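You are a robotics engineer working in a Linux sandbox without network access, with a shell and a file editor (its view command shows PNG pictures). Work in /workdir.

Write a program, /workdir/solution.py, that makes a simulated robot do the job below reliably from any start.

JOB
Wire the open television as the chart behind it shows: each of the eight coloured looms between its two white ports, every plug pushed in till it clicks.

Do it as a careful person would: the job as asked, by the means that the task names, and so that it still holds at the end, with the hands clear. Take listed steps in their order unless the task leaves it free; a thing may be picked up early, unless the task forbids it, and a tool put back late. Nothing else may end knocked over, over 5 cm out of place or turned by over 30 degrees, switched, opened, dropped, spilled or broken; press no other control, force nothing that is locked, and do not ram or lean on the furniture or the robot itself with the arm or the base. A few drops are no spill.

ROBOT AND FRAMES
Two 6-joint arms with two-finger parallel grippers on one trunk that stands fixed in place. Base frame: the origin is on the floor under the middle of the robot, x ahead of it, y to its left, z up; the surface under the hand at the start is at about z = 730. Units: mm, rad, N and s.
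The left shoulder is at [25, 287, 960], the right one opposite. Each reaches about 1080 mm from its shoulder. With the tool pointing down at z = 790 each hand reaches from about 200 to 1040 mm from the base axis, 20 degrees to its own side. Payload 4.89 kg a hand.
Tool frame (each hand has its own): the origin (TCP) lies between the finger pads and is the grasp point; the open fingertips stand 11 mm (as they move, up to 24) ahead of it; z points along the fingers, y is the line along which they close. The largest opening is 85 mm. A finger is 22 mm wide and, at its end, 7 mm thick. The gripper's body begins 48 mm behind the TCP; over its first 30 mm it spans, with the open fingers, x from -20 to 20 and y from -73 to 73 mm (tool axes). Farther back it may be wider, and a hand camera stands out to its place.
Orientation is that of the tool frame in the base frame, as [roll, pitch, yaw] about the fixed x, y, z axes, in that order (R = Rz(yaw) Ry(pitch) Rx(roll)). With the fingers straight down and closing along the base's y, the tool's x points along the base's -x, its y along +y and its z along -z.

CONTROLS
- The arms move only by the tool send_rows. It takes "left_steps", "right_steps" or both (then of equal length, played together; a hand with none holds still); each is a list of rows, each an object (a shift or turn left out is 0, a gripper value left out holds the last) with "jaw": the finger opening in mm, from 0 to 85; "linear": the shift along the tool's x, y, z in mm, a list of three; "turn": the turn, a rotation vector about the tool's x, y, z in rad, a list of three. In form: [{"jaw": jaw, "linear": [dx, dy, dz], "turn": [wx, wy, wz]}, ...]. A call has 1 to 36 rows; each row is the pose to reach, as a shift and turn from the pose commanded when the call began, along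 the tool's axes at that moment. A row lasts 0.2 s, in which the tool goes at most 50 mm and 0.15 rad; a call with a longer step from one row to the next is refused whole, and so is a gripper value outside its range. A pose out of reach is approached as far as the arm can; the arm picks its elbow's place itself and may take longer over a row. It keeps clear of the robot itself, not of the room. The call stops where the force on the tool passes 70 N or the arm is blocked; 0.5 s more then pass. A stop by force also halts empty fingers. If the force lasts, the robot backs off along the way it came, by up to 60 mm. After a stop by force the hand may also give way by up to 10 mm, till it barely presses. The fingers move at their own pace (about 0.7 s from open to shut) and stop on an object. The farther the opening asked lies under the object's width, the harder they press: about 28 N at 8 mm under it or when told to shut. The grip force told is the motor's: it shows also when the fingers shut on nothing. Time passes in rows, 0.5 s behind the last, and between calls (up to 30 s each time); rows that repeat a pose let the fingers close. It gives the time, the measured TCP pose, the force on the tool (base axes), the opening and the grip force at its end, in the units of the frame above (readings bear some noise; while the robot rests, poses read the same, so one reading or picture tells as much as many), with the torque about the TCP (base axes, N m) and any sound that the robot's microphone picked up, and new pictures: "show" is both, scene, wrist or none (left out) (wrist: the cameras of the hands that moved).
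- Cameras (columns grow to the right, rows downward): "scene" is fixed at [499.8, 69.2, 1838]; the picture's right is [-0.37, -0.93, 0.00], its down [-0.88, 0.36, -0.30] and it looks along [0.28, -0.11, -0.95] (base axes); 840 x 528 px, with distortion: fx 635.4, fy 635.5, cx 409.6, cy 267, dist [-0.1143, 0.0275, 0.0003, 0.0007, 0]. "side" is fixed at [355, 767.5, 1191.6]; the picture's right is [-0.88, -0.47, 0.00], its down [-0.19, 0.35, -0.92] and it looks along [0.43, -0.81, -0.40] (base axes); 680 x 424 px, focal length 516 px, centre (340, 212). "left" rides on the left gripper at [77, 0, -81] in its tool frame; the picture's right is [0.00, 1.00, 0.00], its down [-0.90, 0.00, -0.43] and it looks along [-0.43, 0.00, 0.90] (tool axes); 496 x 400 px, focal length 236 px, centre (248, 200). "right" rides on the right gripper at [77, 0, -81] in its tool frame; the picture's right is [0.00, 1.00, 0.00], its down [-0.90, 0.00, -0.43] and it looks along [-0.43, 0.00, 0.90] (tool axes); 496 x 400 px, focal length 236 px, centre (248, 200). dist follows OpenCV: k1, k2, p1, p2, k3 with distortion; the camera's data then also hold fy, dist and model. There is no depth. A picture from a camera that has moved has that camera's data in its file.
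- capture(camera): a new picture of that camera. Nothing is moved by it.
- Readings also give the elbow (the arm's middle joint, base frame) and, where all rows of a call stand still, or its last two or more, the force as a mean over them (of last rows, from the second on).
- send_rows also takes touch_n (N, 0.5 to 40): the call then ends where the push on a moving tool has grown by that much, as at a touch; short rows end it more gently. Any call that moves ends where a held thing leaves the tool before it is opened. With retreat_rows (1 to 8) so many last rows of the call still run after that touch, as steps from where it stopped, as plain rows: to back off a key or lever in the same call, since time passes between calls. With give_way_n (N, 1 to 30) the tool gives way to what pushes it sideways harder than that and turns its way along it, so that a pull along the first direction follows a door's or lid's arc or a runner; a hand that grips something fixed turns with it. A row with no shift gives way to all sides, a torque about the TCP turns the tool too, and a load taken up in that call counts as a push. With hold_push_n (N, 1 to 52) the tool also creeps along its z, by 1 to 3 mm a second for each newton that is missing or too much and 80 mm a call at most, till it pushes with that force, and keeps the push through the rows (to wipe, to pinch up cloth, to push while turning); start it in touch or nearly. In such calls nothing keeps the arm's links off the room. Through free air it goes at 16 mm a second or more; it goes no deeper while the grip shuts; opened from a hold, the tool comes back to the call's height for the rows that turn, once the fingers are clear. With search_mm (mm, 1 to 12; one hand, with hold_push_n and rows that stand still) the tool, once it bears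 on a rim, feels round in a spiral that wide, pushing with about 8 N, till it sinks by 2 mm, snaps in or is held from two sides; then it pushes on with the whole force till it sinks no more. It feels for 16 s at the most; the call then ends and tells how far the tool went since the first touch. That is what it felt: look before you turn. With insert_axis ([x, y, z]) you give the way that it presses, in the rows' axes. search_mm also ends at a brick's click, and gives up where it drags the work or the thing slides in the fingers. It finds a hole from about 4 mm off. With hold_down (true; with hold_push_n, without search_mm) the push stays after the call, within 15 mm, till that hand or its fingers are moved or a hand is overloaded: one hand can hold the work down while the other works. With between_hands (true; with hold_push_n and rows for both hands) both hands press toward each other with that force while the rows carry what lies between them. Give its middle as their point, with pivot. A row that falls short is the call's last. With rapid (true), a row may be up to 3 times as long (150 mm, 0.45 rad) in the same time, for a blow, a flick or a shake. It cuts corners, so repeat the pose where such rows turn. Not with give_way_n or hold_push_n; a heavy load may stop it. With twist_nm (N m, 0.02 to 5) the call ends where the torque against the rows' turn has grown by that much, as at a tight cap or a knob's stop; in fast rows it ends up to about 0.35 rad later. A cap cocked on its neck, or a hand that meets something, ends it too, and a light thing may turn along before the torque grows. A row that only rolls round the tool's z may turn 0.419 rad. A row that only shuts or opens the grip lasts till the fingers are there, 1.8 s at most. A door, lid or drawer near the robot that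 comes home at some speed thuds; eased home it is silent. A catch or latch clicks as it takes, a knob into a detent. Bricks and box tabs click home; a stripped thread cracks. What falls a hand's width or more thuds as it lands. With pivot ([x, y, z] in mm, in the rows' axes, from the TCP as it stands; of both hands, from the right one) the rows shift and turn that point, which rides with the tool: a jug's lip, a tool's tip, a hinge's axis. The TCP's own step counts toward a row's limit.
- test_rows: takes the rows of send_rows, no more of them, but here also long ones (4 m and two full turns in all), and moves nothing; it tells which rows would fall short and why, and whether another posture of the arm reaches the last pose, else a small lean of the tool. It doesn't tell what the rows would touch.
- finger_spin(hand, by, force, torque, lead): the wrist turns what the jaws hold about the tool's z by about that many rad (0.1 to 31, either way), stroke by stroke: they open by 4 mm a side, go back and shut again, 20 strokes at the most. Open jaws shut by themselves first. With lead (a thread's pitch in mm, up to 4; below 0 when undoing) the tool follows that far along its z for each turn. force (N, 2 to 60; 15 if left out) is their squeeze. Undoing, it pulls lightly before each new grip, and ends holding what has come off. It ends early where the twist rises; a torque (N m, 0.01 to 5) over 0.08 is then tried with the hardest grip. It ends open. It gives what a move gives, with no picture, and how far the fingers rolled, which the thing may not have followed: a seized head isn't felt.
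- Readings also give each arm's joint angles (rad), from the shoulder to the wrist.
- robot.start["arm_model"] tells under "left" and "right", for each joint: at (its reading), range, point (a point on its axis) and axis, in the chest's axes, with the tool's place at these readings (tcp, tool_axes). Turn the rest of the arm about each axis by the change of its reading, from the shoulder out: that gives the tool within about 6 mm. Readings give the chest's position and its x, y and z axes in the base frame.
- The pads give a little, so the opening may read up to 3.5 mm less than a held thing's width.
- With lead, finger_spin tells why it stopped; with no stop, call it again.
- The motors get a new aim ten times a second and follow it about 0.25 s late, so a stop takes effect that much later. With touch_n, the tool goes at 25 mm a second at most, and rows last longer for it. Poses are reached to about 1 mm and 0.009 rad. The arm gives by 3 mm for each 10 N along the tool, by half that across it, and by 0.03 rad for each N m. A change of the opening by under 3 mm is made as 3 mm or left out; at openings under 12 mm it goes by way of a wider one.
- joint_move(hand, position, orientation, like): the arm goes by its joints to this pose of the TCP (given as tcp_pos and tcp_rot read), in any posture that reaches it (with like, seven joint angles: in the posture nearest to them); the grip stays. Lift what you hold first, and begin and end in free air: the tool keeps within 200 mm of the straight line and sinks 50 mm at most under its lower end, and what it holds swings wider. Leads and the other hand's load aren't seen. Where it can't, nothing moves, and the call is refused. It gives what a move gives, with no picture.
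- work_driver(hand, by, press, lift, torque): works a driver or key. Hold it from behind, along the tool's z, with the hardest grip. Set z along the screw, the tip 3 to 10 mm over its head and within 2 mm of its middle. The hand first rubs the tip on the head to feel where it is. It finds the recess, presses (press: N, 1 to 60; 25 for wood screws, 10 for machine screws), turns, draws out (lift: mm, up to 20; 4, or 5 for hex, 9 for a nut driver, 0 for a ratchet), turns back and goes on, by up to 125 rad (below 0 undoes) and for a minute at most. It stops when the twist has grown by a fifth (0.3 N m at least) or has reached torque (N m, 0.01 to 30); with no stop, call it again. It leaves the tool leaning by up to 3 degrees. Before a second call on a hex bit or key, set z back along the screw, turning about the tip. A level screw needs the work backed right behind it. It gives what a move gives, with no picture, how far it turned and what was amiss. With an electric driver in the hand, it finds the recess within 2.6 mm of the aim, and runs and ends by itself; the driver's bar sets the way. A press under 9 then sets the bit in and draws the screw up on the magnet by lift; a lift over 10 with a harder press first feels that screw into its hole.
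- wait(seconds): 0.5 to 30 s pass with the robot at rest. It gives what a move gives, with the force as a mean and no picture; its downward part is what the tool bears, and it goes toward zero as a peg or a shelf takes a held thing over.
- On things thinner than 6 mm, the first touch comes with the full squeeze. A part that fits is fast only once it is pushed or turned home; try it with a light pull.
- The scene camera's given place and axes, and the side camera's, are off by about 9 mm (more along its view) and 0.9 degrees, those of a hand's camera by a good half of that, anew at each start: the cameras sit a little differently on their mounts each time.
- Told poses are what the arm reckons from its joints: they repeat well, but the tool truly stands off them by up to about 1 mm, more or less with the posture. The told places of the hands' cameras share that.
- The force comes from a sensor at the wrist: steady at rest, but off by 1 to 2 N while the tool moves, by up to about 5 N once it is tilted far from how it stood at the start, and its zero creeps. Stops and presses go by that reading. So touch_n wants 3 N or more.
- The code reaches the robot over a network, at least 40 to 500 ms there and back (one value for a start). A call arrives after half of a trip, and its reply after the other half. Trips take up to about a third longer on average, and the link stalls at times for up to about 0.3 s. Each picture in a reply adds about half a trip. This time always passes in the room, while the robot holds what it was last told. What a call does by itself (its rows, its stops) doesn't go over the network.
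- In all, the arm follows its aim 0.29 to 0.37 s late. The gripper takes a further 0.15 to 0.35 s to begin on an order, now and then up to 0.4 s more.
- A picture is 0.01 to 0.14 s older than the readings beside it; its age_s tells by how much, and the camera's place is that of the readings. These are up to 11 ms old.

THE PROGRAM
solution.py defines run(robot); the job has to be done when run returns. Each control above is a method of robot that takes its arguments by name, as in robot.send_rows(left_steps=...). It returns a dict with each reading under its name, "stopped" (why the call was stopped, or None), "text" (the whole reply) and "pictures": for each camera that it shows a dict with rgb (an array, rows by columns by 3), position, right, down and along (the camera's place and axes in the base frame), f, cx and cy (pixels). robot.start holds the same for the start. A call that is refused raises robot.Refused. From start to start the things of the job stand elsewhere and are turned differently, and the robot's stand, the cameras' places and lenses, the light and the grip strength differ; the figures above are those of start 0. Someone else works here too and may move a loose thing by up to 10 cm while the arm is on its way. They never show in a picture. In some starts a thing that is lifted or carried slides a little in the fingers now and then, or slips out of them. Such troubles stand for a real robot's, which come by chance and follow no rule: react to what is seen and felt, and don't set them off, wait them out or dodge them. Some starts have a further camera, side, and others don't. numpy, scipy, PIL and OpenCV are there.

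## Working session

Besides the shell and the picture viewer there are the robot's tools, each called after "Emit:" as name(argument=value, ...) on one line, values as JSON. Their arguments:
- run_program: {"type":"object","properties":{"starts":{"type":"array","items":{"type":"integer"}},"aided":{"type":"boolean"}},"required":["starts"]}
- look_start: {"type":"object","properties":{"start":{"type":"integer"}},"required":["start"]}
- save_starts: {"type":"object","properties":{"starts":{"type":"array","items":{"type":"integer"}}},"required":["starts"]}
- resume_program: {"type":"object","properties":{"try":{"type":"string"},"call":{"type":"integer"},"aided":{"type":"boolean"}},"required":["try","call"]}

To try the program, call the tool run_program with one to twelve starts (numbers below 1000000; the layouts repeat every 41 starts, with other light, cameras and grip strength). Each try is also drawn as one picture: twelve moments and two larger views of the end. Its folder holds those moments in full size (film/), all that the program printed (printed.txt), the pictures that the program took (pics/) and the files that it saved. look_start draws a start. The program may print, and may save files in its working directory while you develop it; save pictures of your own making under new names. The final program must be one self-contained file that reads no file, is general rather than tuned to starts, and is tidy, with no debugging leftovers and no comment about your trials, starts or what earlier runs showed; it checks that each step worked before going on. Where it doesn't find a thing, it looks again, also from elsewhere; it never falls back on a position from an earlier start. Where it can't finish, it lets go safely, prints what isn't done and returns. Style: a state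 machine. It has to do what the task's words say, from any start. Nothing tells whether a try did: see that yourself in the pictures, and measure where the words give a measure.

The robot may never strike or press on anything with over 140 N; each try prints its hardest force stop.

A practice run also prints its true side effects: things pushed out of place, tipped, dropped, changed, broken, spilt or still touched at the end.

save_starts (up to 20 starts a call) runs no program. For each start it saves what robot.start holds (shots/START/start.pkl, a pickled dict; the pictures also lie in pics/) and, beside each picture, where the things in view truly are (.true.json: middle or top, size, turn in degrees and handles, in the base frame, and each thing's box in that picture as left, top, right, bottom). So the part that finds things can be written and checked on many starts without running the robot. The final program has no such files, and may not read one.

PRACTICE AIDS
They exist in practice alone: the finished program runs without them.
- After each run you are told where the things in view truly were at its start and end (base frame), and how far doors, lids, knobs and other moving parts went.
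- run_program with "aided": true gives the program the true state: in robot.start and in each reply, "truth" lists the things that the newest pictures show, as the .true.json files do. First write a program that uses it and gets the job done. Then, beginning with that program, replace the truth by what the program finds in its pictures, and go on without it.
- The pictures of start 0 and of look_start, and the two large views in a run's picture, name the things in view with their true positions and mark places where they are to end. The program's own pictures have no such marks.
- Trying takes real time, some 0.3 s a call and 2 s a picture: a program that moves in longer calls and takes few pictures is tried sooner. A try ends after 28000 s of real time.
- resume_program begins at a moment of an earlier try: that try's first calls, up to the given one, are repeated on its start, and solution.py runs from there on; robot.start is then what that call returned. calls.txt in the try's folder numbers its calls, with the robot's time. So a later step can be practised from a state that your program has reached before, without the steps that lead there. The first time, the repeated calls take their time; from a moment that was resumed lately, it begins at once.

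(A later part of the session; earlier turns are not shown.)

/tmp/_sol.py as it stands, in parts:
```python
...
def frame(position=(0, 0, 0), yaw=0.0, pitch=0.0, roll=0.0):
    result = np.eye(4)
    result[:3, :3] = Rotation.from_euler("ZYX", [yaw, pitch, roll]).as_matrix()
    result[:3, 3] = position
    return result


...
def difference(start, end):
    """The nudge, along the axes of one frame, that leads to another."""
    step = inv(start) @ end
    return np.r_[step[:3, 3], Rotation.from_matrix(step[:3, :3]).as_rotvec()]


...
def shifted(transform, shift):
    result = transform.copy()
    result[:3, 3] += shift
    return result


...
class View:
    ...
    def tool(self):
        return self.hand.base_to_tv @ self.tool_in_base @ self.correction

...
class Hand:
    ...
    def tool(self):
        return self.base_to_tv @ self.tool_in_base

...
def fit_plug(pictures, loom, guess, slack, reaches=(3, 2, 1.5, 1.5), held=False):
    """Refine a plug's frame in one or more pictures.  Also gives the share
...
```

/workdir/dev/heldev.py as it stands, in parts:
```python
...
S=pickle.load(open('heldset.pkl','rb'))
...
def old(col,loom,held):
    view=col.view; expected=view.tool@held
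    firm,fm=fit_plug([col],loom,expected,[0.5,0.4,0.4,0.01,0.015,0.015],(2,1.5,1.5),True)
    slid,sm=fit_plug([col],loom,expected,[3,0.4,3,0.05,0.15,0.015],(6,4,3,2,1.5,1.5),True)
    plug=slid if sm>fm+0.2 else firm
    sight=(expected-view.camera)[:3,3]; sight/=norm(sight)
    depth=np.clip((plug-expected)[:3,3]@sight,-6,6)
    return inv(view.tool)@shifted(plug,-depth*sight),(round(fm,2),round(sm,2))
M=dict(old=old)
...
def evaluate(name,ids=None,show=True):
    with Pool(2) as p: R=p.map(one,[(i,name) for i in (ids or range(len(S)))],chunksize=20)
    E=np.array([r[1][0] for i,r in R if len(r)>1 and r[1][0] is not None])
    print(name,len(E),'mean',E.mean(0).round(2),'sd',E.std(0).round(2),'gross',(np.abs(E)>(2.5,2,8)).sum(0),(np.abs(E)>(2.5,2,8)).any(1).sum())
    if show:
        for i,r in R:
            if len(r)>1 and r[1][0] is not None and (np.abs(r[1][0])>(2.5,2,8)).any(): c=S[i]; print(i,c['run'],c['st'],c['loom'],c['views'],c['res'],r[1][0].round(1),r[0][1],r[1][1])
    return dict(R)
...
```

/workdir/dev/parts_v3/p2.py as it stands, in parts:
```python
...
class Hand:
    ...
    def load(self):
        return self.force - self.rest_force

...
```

```bash
cd /workdir/dev; export OMP_NUM_THREADS=1; cat > t5.py <<'EOF'
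import heldev
from heldev import *
def make(shifts,margin,keep,keepfirm=0):
  def f(col,loom,held):
    view=col.view; expected=view.tool@held
    firm,fm=fit_plug([col],loom,expected,[0.5,0.4,0.4,0.01,0.015,0.015],(2,1.5,1.5),True)
    slid,sm=max((fit_plug([col],loom,expected@frame((x,0,0)),[3,0.4,3,0.05,0.15,0.015],(4,3,2,1.5,1.5),True) for x in shifts),key=lambda e:e[1])
    plug,k=(slid,keep) if sm>fm+margin else (firm,keepfirm)
    sight=(expected-view.camera)[:3,3]; sight/=norm(sight)
    depth=np.clip((plug-expected)[:3,3]@sight,-6,6)*(1-k)
    return inv(view.tool)@shifted(plug,-depth*sight),(round(float(fm),2),round(float(sm),2))
  return f
M['a']=make((-4,0,4),0.2,0.5)
M['b']=make((-4,0,4),0.15,0.5)
M['c']=make((-4,0,4),0.2,0.5,0.5)
M['d']=make((-4,0,4),0.2,1,0)
if __name__=='__main__':
    O=pickle.load(open('/tmp/old.pk','rb'))
    for k in 'abcd':
        N=evaluate(k)
        for i in N:
            if len(N[i])>1:
                d=difference(O[i][1][2],N[i][1][2])
                if norm(d[:3])>1.5 or norm(d[3:])>0.1: c=S[i]; print('   ',i,c['run'],c['st'],c['loom'],c['views'],c['res'],(d*(1,1,1,57,57,57)).round(1),N[i][0][1],N[i][1][1],O[i][1][0],N[i][1][0])
EOF
time timeout 570 python t5.py
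```

```text
a 460 mean [ 0.14 -0.06 -0.51] sd [0.61 0.62 1.68] gross [0 1 1] 2
653 26 47 brown [62, 63, 64, 65] [False, False, False] [ 1.   0.1 22.1] (0.32, 0.32) (0.21, 0.29)
810 26 66 blue [115, 116] [True] [-1.8 -2.6 -4. ] (0.71, 0.71) (0.69, 0.86)
    187 18 26 purple [50, 51] [True] [-0.7 -0.3 -0.8 -0.7 -9.1 -0.3] (0.4, 0.48) (0.27, 0.27) None None
    196 18 26 orange [107, 108] [True] [ 1.  -0.  -1.5 -0.2  0.   0. ] (0.71, 0.74) (0.67, 0.92) [-0.014 -1.847  3.297] [-1.244 -0.468  3.262]
    318 18 57 orange [55, 56] [True] [ 1.2  0.1 -1.8 -0.  -0.  -0. ] (0.67, 0.64) (0.59, 0.84) [ 0.199 -1.52   5.23 ] [-1.254  0.072  5.233]
    322 18 57 purple [79, 80] [False] [  2.2   0.1  -1.1   2.4 -10.8   0.7] (0.47, 0.51) (0.46, 0.69) None None
    345 18 72 pink [19, 20] [False] [ 1.  -0.2 -2.1 -1.7  0.  -0.5] (0.52, 0.73) (0.65, 0.73) [-0.211 -0.435  3.04 ] [-1.348  1.659  2.955]
    458 20 48 red [103, 104] [True] [-1.5  0.2  0.5 -0.   0.6 -0.1] (0.6, 0.62) (0.15, 0.48) [-0.055 -1.347  2.55 ] [ 1.434 -1.692  1.959]
    460 20 48 orange [113, 114] [True] [ 1.3  0.  -1.6  0.   0.  -0. ] (0.51, 0.58) (0.24, 0.73) [ 2.416 -3.069  1.237] [ 1.03  -1.556  1.225]
    493 20 52 brown [43, 44] [True] [-1.2  0.1  0.9 -0.   2.3 -0.3] (0.72, 0.71) (0.34, 0.38) [ 0.412 -0.493 -2.7  ] [ 1.646 -0.897 -4.968]
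    689 26 51 blue [62, 63] [True] [ 1.4  0.2 -1.7 -0.  -0.9 -0.1] (0.31, 0.74) (0.75, 0.77) [ 2.141 -1.99   0.323] [ 0.782 -0.41   1.268]
    743 26 59 red [98, 99] [True] [-0.9  0.1 -1.5  0.1  0.  -0.2] (0.35, 0.84) (0.79, 0.77) [-1.336 -2.008 -0.679] [-0.428 -0.521 -0.722]
    775 26 61 red [101, 102, 103] [False] [ -1.5   0.   -2.    0.  -13.4  -0.5] (0.3, 0.72) (0.64, 0.69) [ -2.241   0.299 -15.192] [-0.777 -1.066 -1.745]
    784 26 62 purple [50, 51, 52, 53] [False, False, False] [-1.   0.1  2.2  0.   0.2 -0.2] (0.65, 0.88) (0.48, 0.47) None None
b 460 mean [ 0.12 -0.05 -0.46] sd [0.63 0.62 1.69] gross [0 0 1] 1
653 26 47 brown [62, 63, 64, 65] [False, False, False] [ 1.   0.1 22.1] (0.32, 0.32) (0.21, 0.29)
    11 16 12 red [97, 98, 99] [False] [ 1.3 -0.  -0.8  1.8 -0.6  1.3] (0.43, 0.58) (0.53, 0.51) [ 1.21   0.148 -0.306] [-0.066  0.845  0.26 ]
    186 18 26 purple [43, 44] [True] [ 1.1  0.   0.5  1.1 -7.5  0.1] (0.62, 0.66) (0.61, 0.76) None None
    187 18 26 purple [50, 51] [True] [-0.7 -0.3 -0.8 -0.7 -9.1 -0.3] (0.4, 0.48) (0.27, 0.27) None None
    196 18 26 orange [107, 108] [True] [ 1.  -0.  -1.5 -0.2  0.   0. ] (0.71, 0.74) (0.67, 0.92) [-0.014 -1.847  3.297] [-1.244 -0.468  3.262]
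    212 18 27 orange [92, 93] [True] [ 1.5  0.1 -1.6  0.4 -1.3 -0. ] (0.7, 0.9) (0.79, 0.78) [ 0.949 -0.394  1.03 ] [-0.517  0.952  2.303]
    287 18 36 yellow [65, 66] [True] [ 0.1 -0.4  0.2 -6.9  0.   0.6] (0.62, 0.77) (0.6, 0.66) None None
    318 18 57 orange [55, 56] [True] [ 1.2  0.1 -1.8 -0.  -0.  -0. ] (0.67, 0.64) (0.59, 0.84) [ 0.199 -1.52   5.23 ] [-1.254  0.072  5.233]
    322 18 57 purple [79, 80] [False] [  2.2   0.1  -1.1   2.4 -10.8   0.7] (0.47, 0.51) (0.46, 0.69) None None
    338 18 63 yellow [74, 75] [True] [ 0.8 -0.3  0.2 -6.8 -1.2  1.2] (0.64, 0.79) (0.32, 0.88) None None
    345 18 72 pink [19, 20] [False] [ 1.  -0.2 -2.1 -1.7  0.  -0.5] (0.52, 0.73) (0.65, 0.73) [-0.211 -0.435  3.04 ] [-1.348  1.659  2.955]
    402 20 42 orange [146, 147] [True] [ 1.2  0.1 -1.3  0.9 -3.9 -0.1] (0.71, 0.7) (0.7, 0.86) [-0.265 -0.296 -1.079] [-1.471  0.064  2.825]
    458 20 48 red [103, 104] [True] [-1.5  0.2  0.5 -0.   0.6 -0.1] (0.6, 0.62) (0.15, 0.48) [-0.055 -1.347  2.55 ] [ 1.434 -1.692  1.959]
    460 20 48 orange [113, 114] [True] [ 1.3  0.  -1.6  0.   0.  -0. ] (0.51, 0.58) (0.24, 0.73) [ 2.416 -3.069  1.237] [ 1.03  -1.556  1.225]
    486 20 50 orange [171, 172, 173] [False, True] [ 1.6 -0.1 -2.1  5.  -1.4 -0.2] (0.34, 0.48) (0.32, 0.48) [-0.163 -0.564 -0.067] [-1.78   1.192  1.346]
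    493 20 52 brown [43, 44] [True] [-1.2  0.1  0.9 -0.   2.3 -0.3] (0.72, 0.71) (0.34, 0.38) [ 0.412 -0.493 -2.7  ] [ 1.646 -0.897 -4.968]
    689 26 51 blue [62, 63] [True] [ 1.4  0.2 -1.7 -0.  -0.9 -0.1] (0.31, 0.74) (0.75, 0.77) [ 2.141 -1.99   0.323] [ 0.782 -0.41   1.268]
    695 26 51 yellow [101, 102, 103, 104] [False, False, False] [-1.7  0.3 -1.   5.6  4.6  0.1] (0.33, 0.39) (0.44, 0.62) None None
    710 26 54 orange [92, 93] [True] [ 1.4  0.  -1.3  0.1 -4.4 -0.1] (0.75, 0.76) (0.8, 0.95) [ 0.34   0.344 -1.277] [-1.057  0.654  3.186]
    737 26 59 brown [62, 63] [True] [ 1.6 -0.  -1.6 -0.6 -1.1 -0.1] (0.55, 0.73) (0.43, 0.43) [-0.346 -0.086 -0.261] [-1.887  1.327  0.89 ]
    743 26 59 red [98, 99] [True] [-0.9  0.1 -1.5  0.1  0.  -0.2] (0.35, 0.84) (0.79, 0.77) [-1.336 -2.008 -0.679] [-0.428 -0.521 -0.722]
    775 26 61 red [101, 102, 103] [False] [ -1.5   0.   -2.    0.  -13.4  -0.5] (0.3, 0.72) (0.64, 0.69) [ -2.241   0.299 -15.192] [-0.777 -1.066 -1.745]
    784 26 62 purple [50, 51, 52, 53] [False, False, False] [-1.   0.1  2.2  0.   0.2 -0.2] (0.65, 0.88) (0.48, 0.47) None None
    810 26 66 blue [115, 116] [True] [-0.6  0.1 -2.1  0.1 -3.5 -0.1] (0.71, 0.71) (0.69, 0.86) [-1.763 -2.635 -4.044] [-1.09  -1.334 -0.481]
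c 460 mean [ 0.12  0.09 -0.5 ] sd [0.62 0.6  1.69] gross [0 0 1] 1
653 26 47 brown [62, 63, 64, 65] [False, False, False] [ 0.9  0.1 22.2] (0.32, 0.32) (0.22, 0.29)
    102 16 21 red [101, 102] [True] [-0.9  0.  -1.4  0.  -0.2 -0.1] (0.48, 0.9) (0.76, 0.81) [-0.724 -1.252 -2.229] [ 0.152  0.145 -2.029]
    187 18 26 purple [50, 51] [True] [-0.8 -0.3 -0.8 -0.7 -9.1 -0.3] (0.4, 0.48) (0.27, 0.28) None None
    196 18 26 orange [107, 108] [True] [ 1.1  0.  -1.7 -0.1  0.1  0. ] (0.71, 0.74) (0.69, 0.93) [-0.014 -1.847  3.297] [-1.338 -0.354  3.243]
    318 18 57 orange [55, 56] [True] [ 1.2  0.1 -1.8 -0.  -0.  -0. ] (0.67, 0.64) (0.58, 0.84) [ 0.199 -1.52   5.23 ] [-1.263  0.081  5.238]
    322 18 57 purple [79, 80] [False] [  2.2   0.1  -1.1   2.3 -11.    0.7] (0.47, 0.51) (0.45, 0.68) None None
    338 18 63 yellow [74, 75] [True] [ 1.3 -0.   1.4 -0.5 -0.9  0.1] (0.64, 0.79) (0.38, 0.77) None None
    345 18 72 pink [19, 20] [False] [ 1.1 -0.2 -2.3 -1.7  0.  -0.5] (0.52, 0.73) (0.65, 0.73) [-0.211 -0.435  3.04 ] [-1.446  1.837  2.955]
    458 20 48 red [103, 104] [True] [-2.   0.3  0.7 -0.   0.7 -0.2] (0.6, 0.62) (0.16, 0.47) [-0.055 -1.347  2.55 ] [ 1.977 -1.885  1.889]
    460 20 48 orange [113, 114] [True] [ 1.4  0.  -1.8 -0.  -0.   0. ] (0.51, 0.58) (0.26, 0.74) [ 2.416 -3.069  1.237] [ 0.903 -1.429  1.261]
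    493 20 52 brown [43, 44] [True] [-1.4  0.1  0.7 -0.   2.2 -0.3] (0.72, 0.71) (0.34, 0.4) [ 0.412 -0.493 -2.7  ] [ 1.838 -0.613 -4.932]
    689 26 51 blue [62, 63] [True] [ 1.6  0.2 -2.  -0.  -0.9 -0.1] (0.31, 0.74) (0.75, 0.77) [ 2.141 -1.99   0.323] [ 0.633 -0.199  1.268]
    695 26 51 yellow [101, 102, 103, 104] [False, False, False] [-1.9  0.3 -0.9  6.   4.7  0.1] (0.33, 0.39) (0.44, 0.64) None None
    743 26 59 red [98, 99] [True] [-1.1  0.1 -1.8  0.1  0.  -0.2] (0.35, 0.84) (0.79, 0.77) [-1.336 -2.008 -0.679] [-0.234 -0.212 -0.722]
    775 26 61 red [101, 102, 103] [False] [ -1.6   0.   -2.4   0.  -13.4  -0.5] (0.3, 0.72) (0.64, 0.69) [ -2.241   0.299 -15.192] [-0.568 -0.774 -1.745]
    784 26 62 purple [50, 51, 52, 53] [False, False, False] [-1.1  0.1  2.2  0.   0.2 -0.2] (0.65, 0.88) (0.48, 0.47) None None
d 460 mean [ 0.13 -0.04 -0.51] sd [0.65 0.65 1.69] gross [4 3 1] 6
318 18 57 orange [55, 56] [True] [-2.7  1.7  5.2] (0.67, 0.64) (0.59, 0.84)
345 18 72 pink [19, 20] [False] [-2.5  3.6  3.5] (0.52, 0.73) (0.74, 0.73)
458 20 48 red [103, 104] [True] [ 2.9 -2.2  2. ] (0.6, 0.62) (0.15, 0.48)
653 26 47 brown [62, 63, 64, 65] [False, False, False] [ 1.   0.1 22.1] (0.32, 0.32) (0.21, 0.29)
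786 26 62 brown [67, 68] [True] [ 2.5 -1.5 -0.8] (0.45, 0.44) (0.11, 0.45)
810 26 66 blue [115, 116] [True] [-1.8 -2.6 -4. ] (0.71, 0.71) (0.69, 0.86)
    91 16 21 blue [31, 32] [True] [-1.  -0.  -1.6 -0.2 -0.7 -0.1] (0.47, 0.79) (0.91, 0.91) [-0.484 -0.581 -2.884] [ 0.465  0.864 -2.183]
    102 16 21 red [101, 102] [True] [-1.5  0.  -2.3  0.  -0.4 -0.2] (0.48, 0.9) (0.79, 0.81) [-0.724 -1.252 -2.229] [ 0.697  1.039 -1.869]
    187 18 26 purple [50, 51] [True] [-0.7 -0.3 -0.8 -0.7 -9.1 -0.3] (0.4, 0.48) (0.27, 0.27) None None
    190 18 26 yellow [70, 71] [True] [ 1.5  0.2  1.4 -0.  -0.2  0.3] (0.43, 0.72) (0.79, 0.79) None None
    196 18 26 orange [107, 108] [True] [ 2.   0.  -3.1 -0.2  0.   0. ] (0.71, 0.74) (0.67, 0.92) [-0.014 -1.847  3.297] [-2.478  0.898  3.262]
    318 18 57 orange [55, 56] [True] [ 2.4  0.2 -3.6 -0.  -0.  -0. ] (0.67, 0.64) (0.59, 0.84) [ 0.199 -1.52   5.23 ] [-2.707  1.664  5.233]
    322 18 57 purple [79, 80] [False] [  2.1   0.1  -1.2   2.4 -10.8   0.7] (0.47, 0.51) (0.46, 0.69) None None
    338 18 63 yellow [74, 75] [True] [ 2.  -0.1  2.1 -1.   1.6  0.1] (0.64, 0.79) (0.38, 0.79) None None
    345 18 72 pink [19, 20] [False] [ 2.1 -0.6 -4.2 -1.7 -0.4 -0.1] (0.52, 0.73) (0.74, 0.73) [-0.211 -0.435  3.04 ] [-2.511  3.605  3.474]
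    458 20 48 red [103, 104] [True] [-2.9  0.2  1.  -0.   0.6 -0.1] (0.6, 0.62) (0.15, 0.48) [-0.055 -1.347  2.55 ] [ 2.899 -2.233  1.959]
    460 20 48 orange [113, 114] [True] [ 2.5  0.  -3.2  0.   0.  -0. ] (0.51, 0.58) (0.24, 0.73) [ 2.416 -3.069  1.237] [-0.355 -0.046  1.225]
    493 20 52 brown [43, 44] [True] [-1.2  0.1  0.9 -0.   2.3 -0.3] (0.72, 0.71) (0.34, 0.38) [ 0.412 -0.493 -2.7  ] [ 1.646 -0.897 -4.968]
    689 26 51 blue [62, 63] [True] [ 2.8  0.3 -3.5 -0.1 -1.7 -0.3] (0.31, 0.74) (0.77, 0.78) [ 2.141 -1.99   0.323] [-0.552  1.228  2.005]
    743 26 59 red [98, 99] [True] [-1.8  0.1 -3.   0.2  0.1 -0.2] (0.35, 0.84) (0.78, 0.77) [-1.336 -2.008 -0.679] [ 0.468  0.983 -0.807]
    775 26 61 red [101, 102, 103] [False] [ -2.1   0.1  -4.3  -0.  -13.6  -0.5] (0.3, 0.72) (0.69, 0.69) [ -2.241   0.299 -15.192] [ 0.535  0.879 -1.555]
    784 26 62 purple [50, 51, 52, 53] [False, False, False] [-2.1  0.2  4.3  0.   0.6 -0.1] (0.65, 0.88) (0.48, 0.48) None None
real	2m24.895s
user	4m35.678s
sys	0m7.308s
```

```bash
cd /workdir/dev; ls; wc -l parts/*; cat parts/p0.py parts/p1.py
```

```text
H.npy
ba.py
base.py
cal0.pkl
cal3.py
cal4.py
calchk.py
calrep.py
calstat.py
caltest.py
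calvis.py
e1.py
e2.py
e3.py
e4.py
e5.py
e6.py
e7.py
ev.py
foot.py
gaps.py
gaps2.py
gauge.py
he0.pkl
he1.pkl
heldcache.py
heldev.py
heldset.pkl
heldset.py
heldstat.py
ins.py
ins2.py
ins3.py
insev.py
insset.pkl
insset.py
landfit.py
layopt.py
lays.py
lg.sh
lib.py
meas.py
mk.sh
model.pkl
mos.py
outstat.py
parts
parts_v1
parts_v2
parts_v3
parts_v4
parts_v5
parts_v6
replan.py
sub.py
t1.py
t10.py
t11.py
t12.py
t13.py
t14.py
t15.py
t16.py
t17.py
t18.py
t19.py
t2.py
t20.py
t3.py
t4.py
t5.py
t6.py
t7.py
t8.py
t9.py
tail.py
tvs.npy
u.py
vs.py
vz.py
why.py
  102 parts/p0.py
  108 parts/p1.py
  261 parts/p2.py
  279 parts/p3.py
  105 parts/p4.py
  245 parts/p5.py
  132 parts/p6.py
  268 parts/p7.py
  312 parts/p8.py
  447 parts/p9.py
 2259 total
"""Wire the open television: eight coloured looms, sixteen plugs.

The hand cameras are calibrated against the television itself.  From then on
a state machine surveys the looms, plans one plug at a time, picks it up,
carries it to its port and pushes it in till it clicks.

Lengths are in mm, angles in rad, forces in N.  A frame is a 4 x 4 matrix.
Unless a name says otherwise, places are given in the television's frame: its
origin is on the floor under the set's middle, x points at the chart, y left.
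"""
import itertools
from collections import Counter
from copy import copy
from dataclasses import dataclass, field
from enum import Enum, auto
from functools import lru_cache, partial

import cv2
import numpy as np
from numpy.linalg import inv, norm
from scipy import ndimage, sparse
from scipy.sparse.csgraph import dijkstra
from scipy.spatial.distance import cdist
from scipy.spatial.transform import Rotation

# ---------------------------------------------------------------- geometry

UP = np.array([0.0, 0.0, 1.0])
FINGERS_DOWN = np.diag([-1.0, 1.0, -1.0])


def frame(position=(0, 0, 0), yaw=0.0, pitch=0.0, roll=0.0):
    result = np.eye(4)
    result[:3, :3] = Rotation.from_euler("ZYX", [yaw, pitch, roll]).as_matrix()
    result[:3, 3] = position
    return result


def nudge(step):
    """The frame for a shift and a rotation vector, six numbers in all."""
    result = frame(step[:3])
    result[:3, :3] = Rotation.from_rotvec(step[3:]).as_matrix()
    return result


def difference(start, end):
    """The nudge, along the axes of one frame, that leads to another."""
    step = inv(start) @ end
    return np.r_[step[:3, 3], Rotation.from_matrix(step[:3, :3]).as_rotvec()]


def apply(transform, points):
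    return np.asarray(points) @ transform[:3, :3].T + transform[:3, 3]


def shifted(transform, shift):
    result = transform.copy()
    result[:3, 3] += shift
    return result


def heading(angle):
    return np.array([np.cos(angle), np.sin(angle), 0.0])


def yaw_of(transform):
    return np.arctan2(transform[1, 0], transform[0, 0])


def pitch_of(transform):
    return -np.arcsin(np.clip(transform[2, 0], -1, 1))


def roll_of(transform):
    """The roll of a thing that is the same upside down."""
    return wrap(2 * np.arctan2(transform[2, 1], transform[2, 2])) / 2


def bearing_of(vector):
    return np.arctan2(vector[1], vector[0])


def distance(one, other):
    """How far two frames lie apart, seen from above."""
    return norm(one[:2, 3] - other[:2, 3])


def wrap(angle):
    return (angle + np.pi) % (2 * np.pi) - np.pi


def tool_frame(position, yaw=0.0, lean=0.0, roll=0.0):
    """Fingers down.  The camera looks toward yaw; a lean points them there."""
    result = frame(position, yaw, -lean, roll)
    result[:3, :3] = result[:3, :3] @ FINGERS_DOWN
    return result


def box_corners(xs, ys, zs):
    return np.array(list(itertools.product(xs, ys, zs)), float)


# ------------------------------------------------------- the things at hand

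BENCH, PAN, BOARD, PORT_AXIS, PORT_TOP = 730.0, 760.0, 768.0, 773.6, 779.0
PORT_DEPTH = 10.3

# A plug's frame: origin in its middle, x toward its nose, z across its faces.
PLUG_REAR, PLUG_SHOULDER, PLUG_NOSE = -12.5, 5.5, 12.5
PLUG_HALF, NOSE_HALF = 5.0, 2.8
CORD = 4.0

LEFTWARD, RIGHTWARD, AWAY, TOWARD = np.pi / 2, -np.pi / 2, 0.0, np.pi


@dataclass(frozen=True)
class Port:
    """The middle of a port's mouth and the way in which its plug goes in."""
    name: str
    x: float
    y: float
    inward: float

    def seat(self, short_by=0.0):
        """The frame of a plug that is home, or that far short of it."""
        back = (PLUG_SHOULDER + short_by) * heading(self.inward)
        return frame(np.array([self.x, self.y, PORT_AXIS]) - back, self.inward)


@dataclass(frozen=True)
class Loom:
    """The span lies between the middles of the two plugs."""
    name: str
    colour: tuple
    width: float
    pins: int
    span: float
    ports: tuple


# The wiring that the chart shows, in the order in which it is best done.
LOOMS = (
    Loom("green", (45, 114, 62), 12.5, 3, 265,
         (Port("SPK L", -97, 96, TOWARD), Port("MAIN", 9, -104.3, AWAY))),
    Loom("purple", (85, 53, 110), 12.5, 3, 170,
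         (Port("KEYS", -97, -176.1, TOWARD), Port("MAIN", 9, -194.1, AWAY))),
    Loom("brown", (111, 74, 52), 17, 4, 168,
         (Port("SWITCH", -97, 187.1, TOWARD), Port("POWER", 9, 150, AWAY))),
    Loom("yellow", (148, 122, 20), 12.5, 3, 170,
         (Port("SPK R", -97, -96.3, TOWARD), Port("MAIN", 9, -149.1, AWAY))),
    Loom("pink", (210, 122, 157), 17, 4, 188,
         (Port("LIGHT", -97, 40.2, TOWARD), Port("POWER", 25, 85, LEFTWARD))),
    Loom("red", (168, 52, 48), 22, 5, 188,
         (Port("POWER", 107, 85, LEFTWARD), Port("MAIN", 107, -75, RIGHTWARD))),
    Loom("orange", (172, 94, 34), 17, 4, 188,
         (Port("POWER", 65, 85, LEFTWARD), Port("MAIN", 69, -75, RIGHTWARD))),
    Loom("blue", (42, 66, 135), 22, 5, 188,
         (Port("PANEL", -97, -37.2, TOWARD), Port("MAIN", 31, -75, RIGHTWARD))),
)

# Rectangles as x from, x to, y from, y to.
CASE, PAN_AREA = (-139, 139, -226, 226), (-132, 132, -219, 219)
BOARDS = {
    "POWER": (9, 127, 85, 212), "MAIN": (9, 127, -212, -75),
    "SWITCH": (-127, -97, 162, 212), "SPK L": (-127, -97, 81, 153),
    "LIGHT": (-127, -97, 7.8, 72), "PANEL": (-127, -97, -70, -4.2),
    "SPK R": (-127, -97, -153, -81), "KEYS": (-127, -97, -211.8, -162.2),
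}
# Brackets, the chart's foot and the parts on the boards, with their heights.
FITTINGS = (
    ((-155, -139, 138, 202), 756), ((-155, -139, -202, -138), 756),
    ((139, 170, -222, 222), 756),
    ((32, 124, 110, 208), 800), ((62, 104, -182, -140), 786),
    ((76, 127, -212, -185), 782), ((-127, -97, 108, 153), 784),
    ((-127, -97, -153, -108), 784),
)
CHART_FOOT, CHART_SLOPE, CHART_HALF, CHART_TOP = 160.0, 0.28, 222.0, 1040.0
BENCH_AREA = (-190, 258, -575, 575)
BACK_WALL, RIGHT_WALL = (258, 900, -900, 900), (-900, 900, -900, -585)
DOOR = (-900, -226, -900, -562)


def within(rectangle, x, y, margin=0.0):
    x0, x1, y0, y1 = rectangle
    return ((x > x0 - margin) & (x < x1 + margin)
            & (y > y0 - margin) & (y < y1 + margin))


def solids():
    """The boxes that stand on the bench or the pan, each as a rectangle and
    the heights of its foot and its top."""
    for rectangle in BOARDS.values():
        yield rectangle, BOARD - 2, BOARD
    for rectangle, top in FITTINGS:
        yield rectangle, BOARD if top > PAN else BENCH, top
    for loom in LOOMS:
        half = loom.width / 2 + 1.3
        for port in loom.ports:
            corners = apply(frame((port.x, port.y, 0), port.inward),
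                            [(0, -half, 0), (PORT_DEPTH, half, 0)])
            yield np.sort(corners, axis=0).T[:2].ravel(), BOARD, PORT_TOP


SOLIDS = tuple(solids())


def floor_height(x, y):
    return np.where(within(CASE, x, y), PAN, BENCH)
```

```bash
cd /workdir/dev; cat parts/p5.py
```

```text
# ------------------------------------------------------- seeing the plugs

STRIP_FROM, STRIP_TO = -2.45, 2.9
BEVEL = 0.2


def plug_boxes(loom):
    """The low and high corners of a plug's body and of its nose."""
    half = loom.width / 2
    return np.array([[(PLUG_REAR, -half, -PLUG_HALF), (PLUG_SHOULDER, half, PLUG_HALF)],
                     [(PLUG_SHOULDER, 1.5 - half, -NOSE_HALF),
                      (PLUG_NOSE, half - 1.5, NOSE_HALF)]])


def crossings(points, eye, box):
    """Whether each point's line of sight meets a box before or behind it."""
    sight = points - eye + 1e-6
    near, far = (box[0] + 0.05 - eye) / sight, (box[1] - 0.05 - eye) / sight
    enter = np.minimum(near, far).max(axis=1)
    meets = enter < np.maximum(near, far).min(axis=1)
    return meets & (enter < 1), meets & (enter >= 1)


def plug_edges(loom, eye, with_strips):
    """A plug's edges as they show from an eye, given in the plug's frame,
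    and which of their points are in sight."""
    edges, axes = Edges(), np.eye(3)
    boxes = plug_boxes(loom) + [[[BEVEL], [-BEVEL]], [[0], [0]]]
    for box, (i, j, k) in itertools.product(boxes, ((0, 1, 2), (1, 2, 0), (2, 0, 1))):
        for high_j, high_k in itertools.product((0, 1), (0, 1)):
            start = box[0].copy()
            start[[j, k]] = box[high_j, j], box[high_k, k]
            end = start + axes[i] * (box[1, i] - box[0, i])
            faces = axes[[j, k]] * [[2 * high_j - 1], [2 * high_k - 1]]
            facing = faces @ (eye - start) / norm(eye - start)
            if facing.max() > 0 and not 0 < facing.min() < 0.2:
                edges.add(start + axes[i], end - axes[i], -faces[facing.argmin()],
                          ANY if facing.min() > 0 else OUTLINE, spacing=1.2)
    top = np.sign(eye[2]) * PLUG_HALF
    pitch = loom.width / (loom.pins + 1)
    for y in (np.arange(loom.pins) - (loom.pins - 1) / 2) * pitch:
        if with_strips:
            for x in (STRIP_FROM, STRIP_TO):
                edges.add((x, y - 0.1, top), (x, y + 0.1, top), axes[0], ANY)
    edges.close()
    visible = np.ones(len(edges.points), bool)
    for box in boxes:
        before, behind = crossings(edges.points, eye, box)
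        visible &= ~before
        edges.kind[behind] = ANY
    x, y, z = edges.points.T
    wires = (x < PLUG_REAR + 0.5) & (np.abs(y) < loom.width / 2 - 1.5) & (z * top < 0)
    return edges, visible & ~wires


def match_plug(colours, loom, plug, reach, held=False):
    view = colours.view
    eye = apply(inv(plug), view.camera[:3, 3])
    edges, visible = plug_edges(loom, eye, norm(eye) < 210 and reach <= 2)
    if not held:
        visible &= view.shows(apply(plug, edges.points))
    return match_edges(view, edges, visible, inv(view.camera) @ plug, reach,
                       colours.likeness(loom))


def fit_plug(pictures, loom, guess, slack, reaches=(3, 2, 1.5, 1.5), held=False):
    """Refine a plug's frame in one or more pictures.  Also gives the share
    of its edges that were met."""
    plug = guess
    for reach in reaches:
        found = [(match_plug(colours, loom, plug, reach, held),
                  inv(colours.view.camera)) for colours in pictures]
        plug = guess @ nudge(solve_step(
            lambda step: np.concatenate([matches.misses(camera @ guess @ nudge(step))
                                         for matches, camera in found]),
            slack, scale=reach / 2.5))
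    met = sum(matches.share_met(camera @ plug) * matches.sought
              for matches, camera in found)
    return plug, met / max(sum(matches.sought for matches, _ in found), 40)


def plug_evidence(colours, loom):
    """An image: +1 for the loom, -1 for anything else, 0 where hidden."""
    own = np.uint8(colours.likeness(loom) > 0.45)
    own = cv2.morphologyEx(own, cv2.MORPH_CLOSE, np.ones((5, 5), np.uint8))
    evidence = np.float32(own) * 2 - 1
    evidence[colours.floor == HIDDEN] *= 0.3
    evidence[colours.view.clear == 0] = 0
    return evidence


def plug_pattern(view, loom, plug, corner, size):
    """How a plug, the wires behind it and the ground around it would count."""
    body, nose = (box_corners(*box.T) for box in plug_boxes(loom))
    half = loom.width / 2
    around = box_corners((PLUG_REAR - 3, PLUG_NOSE + 7), (-half - 3, half + 3), (-5, 5))
    wake = box_corners((PLUG_REAR - 9, PLUG_REAR), (1 - half, half - 1), (-5, 3))
    wires = np.vstack([box_corners((PLUG_REAR,), (3 - half, half - 3), (0, 2)),
                       box_corners((PLUG_REAR - 9,), (-1, 1), (-1, 1))])
    strips = box_corners((STRIP_FROM - 0.5, STRIP_TO + 0.5), (1 - half, half - 1), (PLUG_HALF,))
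    pattern = np.zeros((size, size), np.float32)
    for corners, value in ((around, -0.7), (wake, 0), (wires, 0.7), (nose, 1), (body, 1),
                           (strips, 0)):
        outline = view.project(apply(plug, corners)) - corner
        cv2.fillConvexPoly(pattern, cv2.convexHull(np.int32(outline * 8)), value, shift=3)
    return pattern


def cord_behind(colours, loom, plug):
    """How much more of the loom's colour trails behind a plug than ahead."""
    radius, angle = np.mgrid[17:36:3.0, -0.5:0.51:0.04]
    fan = np.dstack([radius * np.cos(angle), radius * np.sin(angle), 0 * angle - 2])
    behind, ahead = (
        np.minimum(colours.view.read(colours.likeness(loom), apply(plug, fan * (way, 1, 1)))
                   .max(axis=1), 0.5).mean() for way in (-1, 1))
    return 2 * (behind - ahead)


def seek_plug(colours, loom, spot, evidence, radius=9.0):
    """The best frame for a plug that lies near a spot, and how well its
    outline agrees with the picture."""
    view = colours.view
    middle = np.array([spot[0], spot[1], floor_height(*spot[:2]) + PLUG_HALF])
    scale, centre = view.scale(middle), view.project(middle)
    half, play = int(34 * scale), int(radius * scale)
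    size = 2 * half + 1
    area = cv2.warpAffine(evidence, np.c_[np.eye(2), half + play - centre],
                          (size + 2 * play,) * 2)
    trials = []
    for yaw in np.radians(np.arange(0, 360, 10)):
        pattern = plug_pattern(view, loom, frame(middle, yaw), centre - half, size)
        scores = cv2.matchTemplate(area, pattern, cv2.TM_CCORR) / np.abs(pattern).sum()
        _, score, _, place = cv2.minMaxLoc(scores)
        plug = frame(view.locate(*(centre + place - play), middle[2]), yaw)
        trials.append((score + 0.2 * cord_behind(colours, loom, plug), plug, score))
    return max(trials, key=lambda trial: trial[0])[1:]


def colour_agrees(view, loom, plug):
    """Whether the plain part of a plug's top has this loom's colour."""
    patch = box_corners((-10.5, -8, -5.5), (-3, 0, 3), (np.sign(plug[2, 2]) * PLUG_HALF,))
    if abs(roll_of(plug)) > np.pi / 4:
        patch = box_corners((-9, -4, 1), (np.sign(plug[2, 1]) * loom.width / 2,), (-2, 0, 2))
    seen = np.median(view.read(view.rgb, apply(plug, patch)), axis=0) * view.hand.gain

    def unlikeness(other):
        colours = np.add(other.colour, np.linspace(0, SHEENS[1], 4)[:, None])
        tint = np.arcsinh(chroma(seen) / 0.6) - np.arcsinh(chroma(colours) / 0.6)
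        light = 0.5 * np.log((seen.sum() + 1) / colours.sum(axis=1))
        return norm(np.c_[tint, light], axis=1).min()

    return unlikeness(loom) < min(map(unlikeness, LOOMS)) + 0.08


def plug_corners(loom, plug, margin=0.0):
    half = loom.width / 2 + margin
    return apply(plug, box_corners((PLUG_REAR - margin, PLUG_NOSE + margin),
                                   (-half, half), (-PLUG_HALF, PLUG_HALF)))


def in_sight(view, loom, plug, margin):
    return (view.shows(plug_corners(loom, plug, margin)).all()
            and view.scale(plug[:3, 3]) > COARSEST_SCALE)


@dataclass(eq=False)
class Plug:
    """A loose plug, as last seen."""
    loom: Loom
    frame: np.ndarray
    score: float


def plug_candidates(colours, loom, taken):
    """What could be plugs of a loom, apart from those at the frames that are
    taken.  A plug is thicker than its cord."""
    view, evidence = colours.view, plug_evidence(colours, loom)
    thickness = cv2.distanceTransform(np.uint8(evidence > 0), cv2.DIST_L2, 5) / colours.scale
    thickness[(colours.floor == HIDDEN) | (colours.scale < COARSEST_SCALE)] = 0
    for _ in range(5):
        _, peak, _, pixel = cv2.minMaxLoc(thickness)
        if peak < 3.4:
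            break
        spot, scale = colours.spots[pixel[::-1]], colours.scale[pixel[::-1]]
        cv2.circle(thickness, pixel, int(15 * scale), 0, -1)
        if any(distance(frame(spot), other) < 22 for other in taken):
            continue
        guess, score = seek_plug(colours, loom, spot, evidence, 11)
        if score > 0.28:
            plug, met = fit_plug([colours], loom, guess, [2, 2, 0.1, 1e-3, 1e-3, 0.1], (2, 1.5))
            if score + met > 0.65 and colour_agrees(view, loom, plug):
                yield Plug(loom, plug, score + met)


def find_plugs(colours, looms, taken):
    """The plugs that a picture shows whole, the clearest first."""
    found = []
    candidates = [plug for loom in looms for plug in plug_candidates(colours, loom, taken)]
    for plug in sorted(candidates, key=lambda plug: -plug.score):
        if all(distance(plug.frame, other.frame) > (24 if other.loom is plug.loom else 11)
               for other in found):
            found.append(plug)
    return [plug for plug in found if in_sight(colours.view, plug.loom, plug.frame, 2)]


def measure_plug(pictures, loom, near):
    """A plug's place and tilt from two close pictures; None if it is gone."""
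    found = [seek_plug(colours, loom, near[:3, 3], plug_evidence(colours, loom), 14)
             for colours in pictures]
    if min(score for _, score in found) < 0.3:
        return None
    eyes = [colours.view.camera[:3, 3] for colours in pictures]
    rays = [(plug[:3, 3] - eye) / norm(plug[:3, 3] - eye)
            for (plug, _), eye in zip(found, eyes)]
    across = [np.eye(3) - np.outer(ray, ray) for ray in rays]
    middle = np.linalg.solve(sum(across), sum(a @ eye for a, eye in zip(across, eyes)))
    best, score = max(found, key=lambda entry: entry[1])

    def fit(guess):
        return fit_plug(pictures, loom, guess, [3, 3, 1.5, 0.15, 0.1, 0.15])

    fits = [fit(best)] + [fit(frame(middle, yaw_of(best), pitch)) for pitch in (0, -0.2, 0.2)]
    if max(met for _, met in fits) < 0.75:
        for tilts in itertools.product((-0.3, 0, 0.3), (-0.6, -0.2, 0, 0.2, 0.6),
                                       (0, -0.45, 0.45, -1.1, 1.1, np.pi / 2)):
            plug, met = fit(frame(middle, yaw_of(best) + tilts[0], *tilts[1:]))
            fits.append((plug, met - 0.1))
    plug, met = max(fits, key=lambda entry: entry[1])
    if met < 0.3 or not colour_agrees(pictures[-1].view, loom, plug):
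        return None
    return Plug(loom, plug, score + met)


def stands_out(pictures, loom, port):
    """How far a plug stands out of its port; infinite if it is not there."""
    seat, results = port.seat(), []
    for colours in pictures:
        if in_sight(colours.view, loom, seat, 0) and colours.view.scale(seat[:3, 3]) > 1.05:
            plug, met = fit_plug([colours], loom, seat, [3, 0.4, 0.2, 0.02, 0.02, 0.05],
                                 (6, 4, 2, 1.5))
            there = met > 0.2 and colour_agrees(colours.view, loom, plug)
            results.append(-difference(seat, plug)[0] if there else np.inf)
    return min(results, default=0.0)
```

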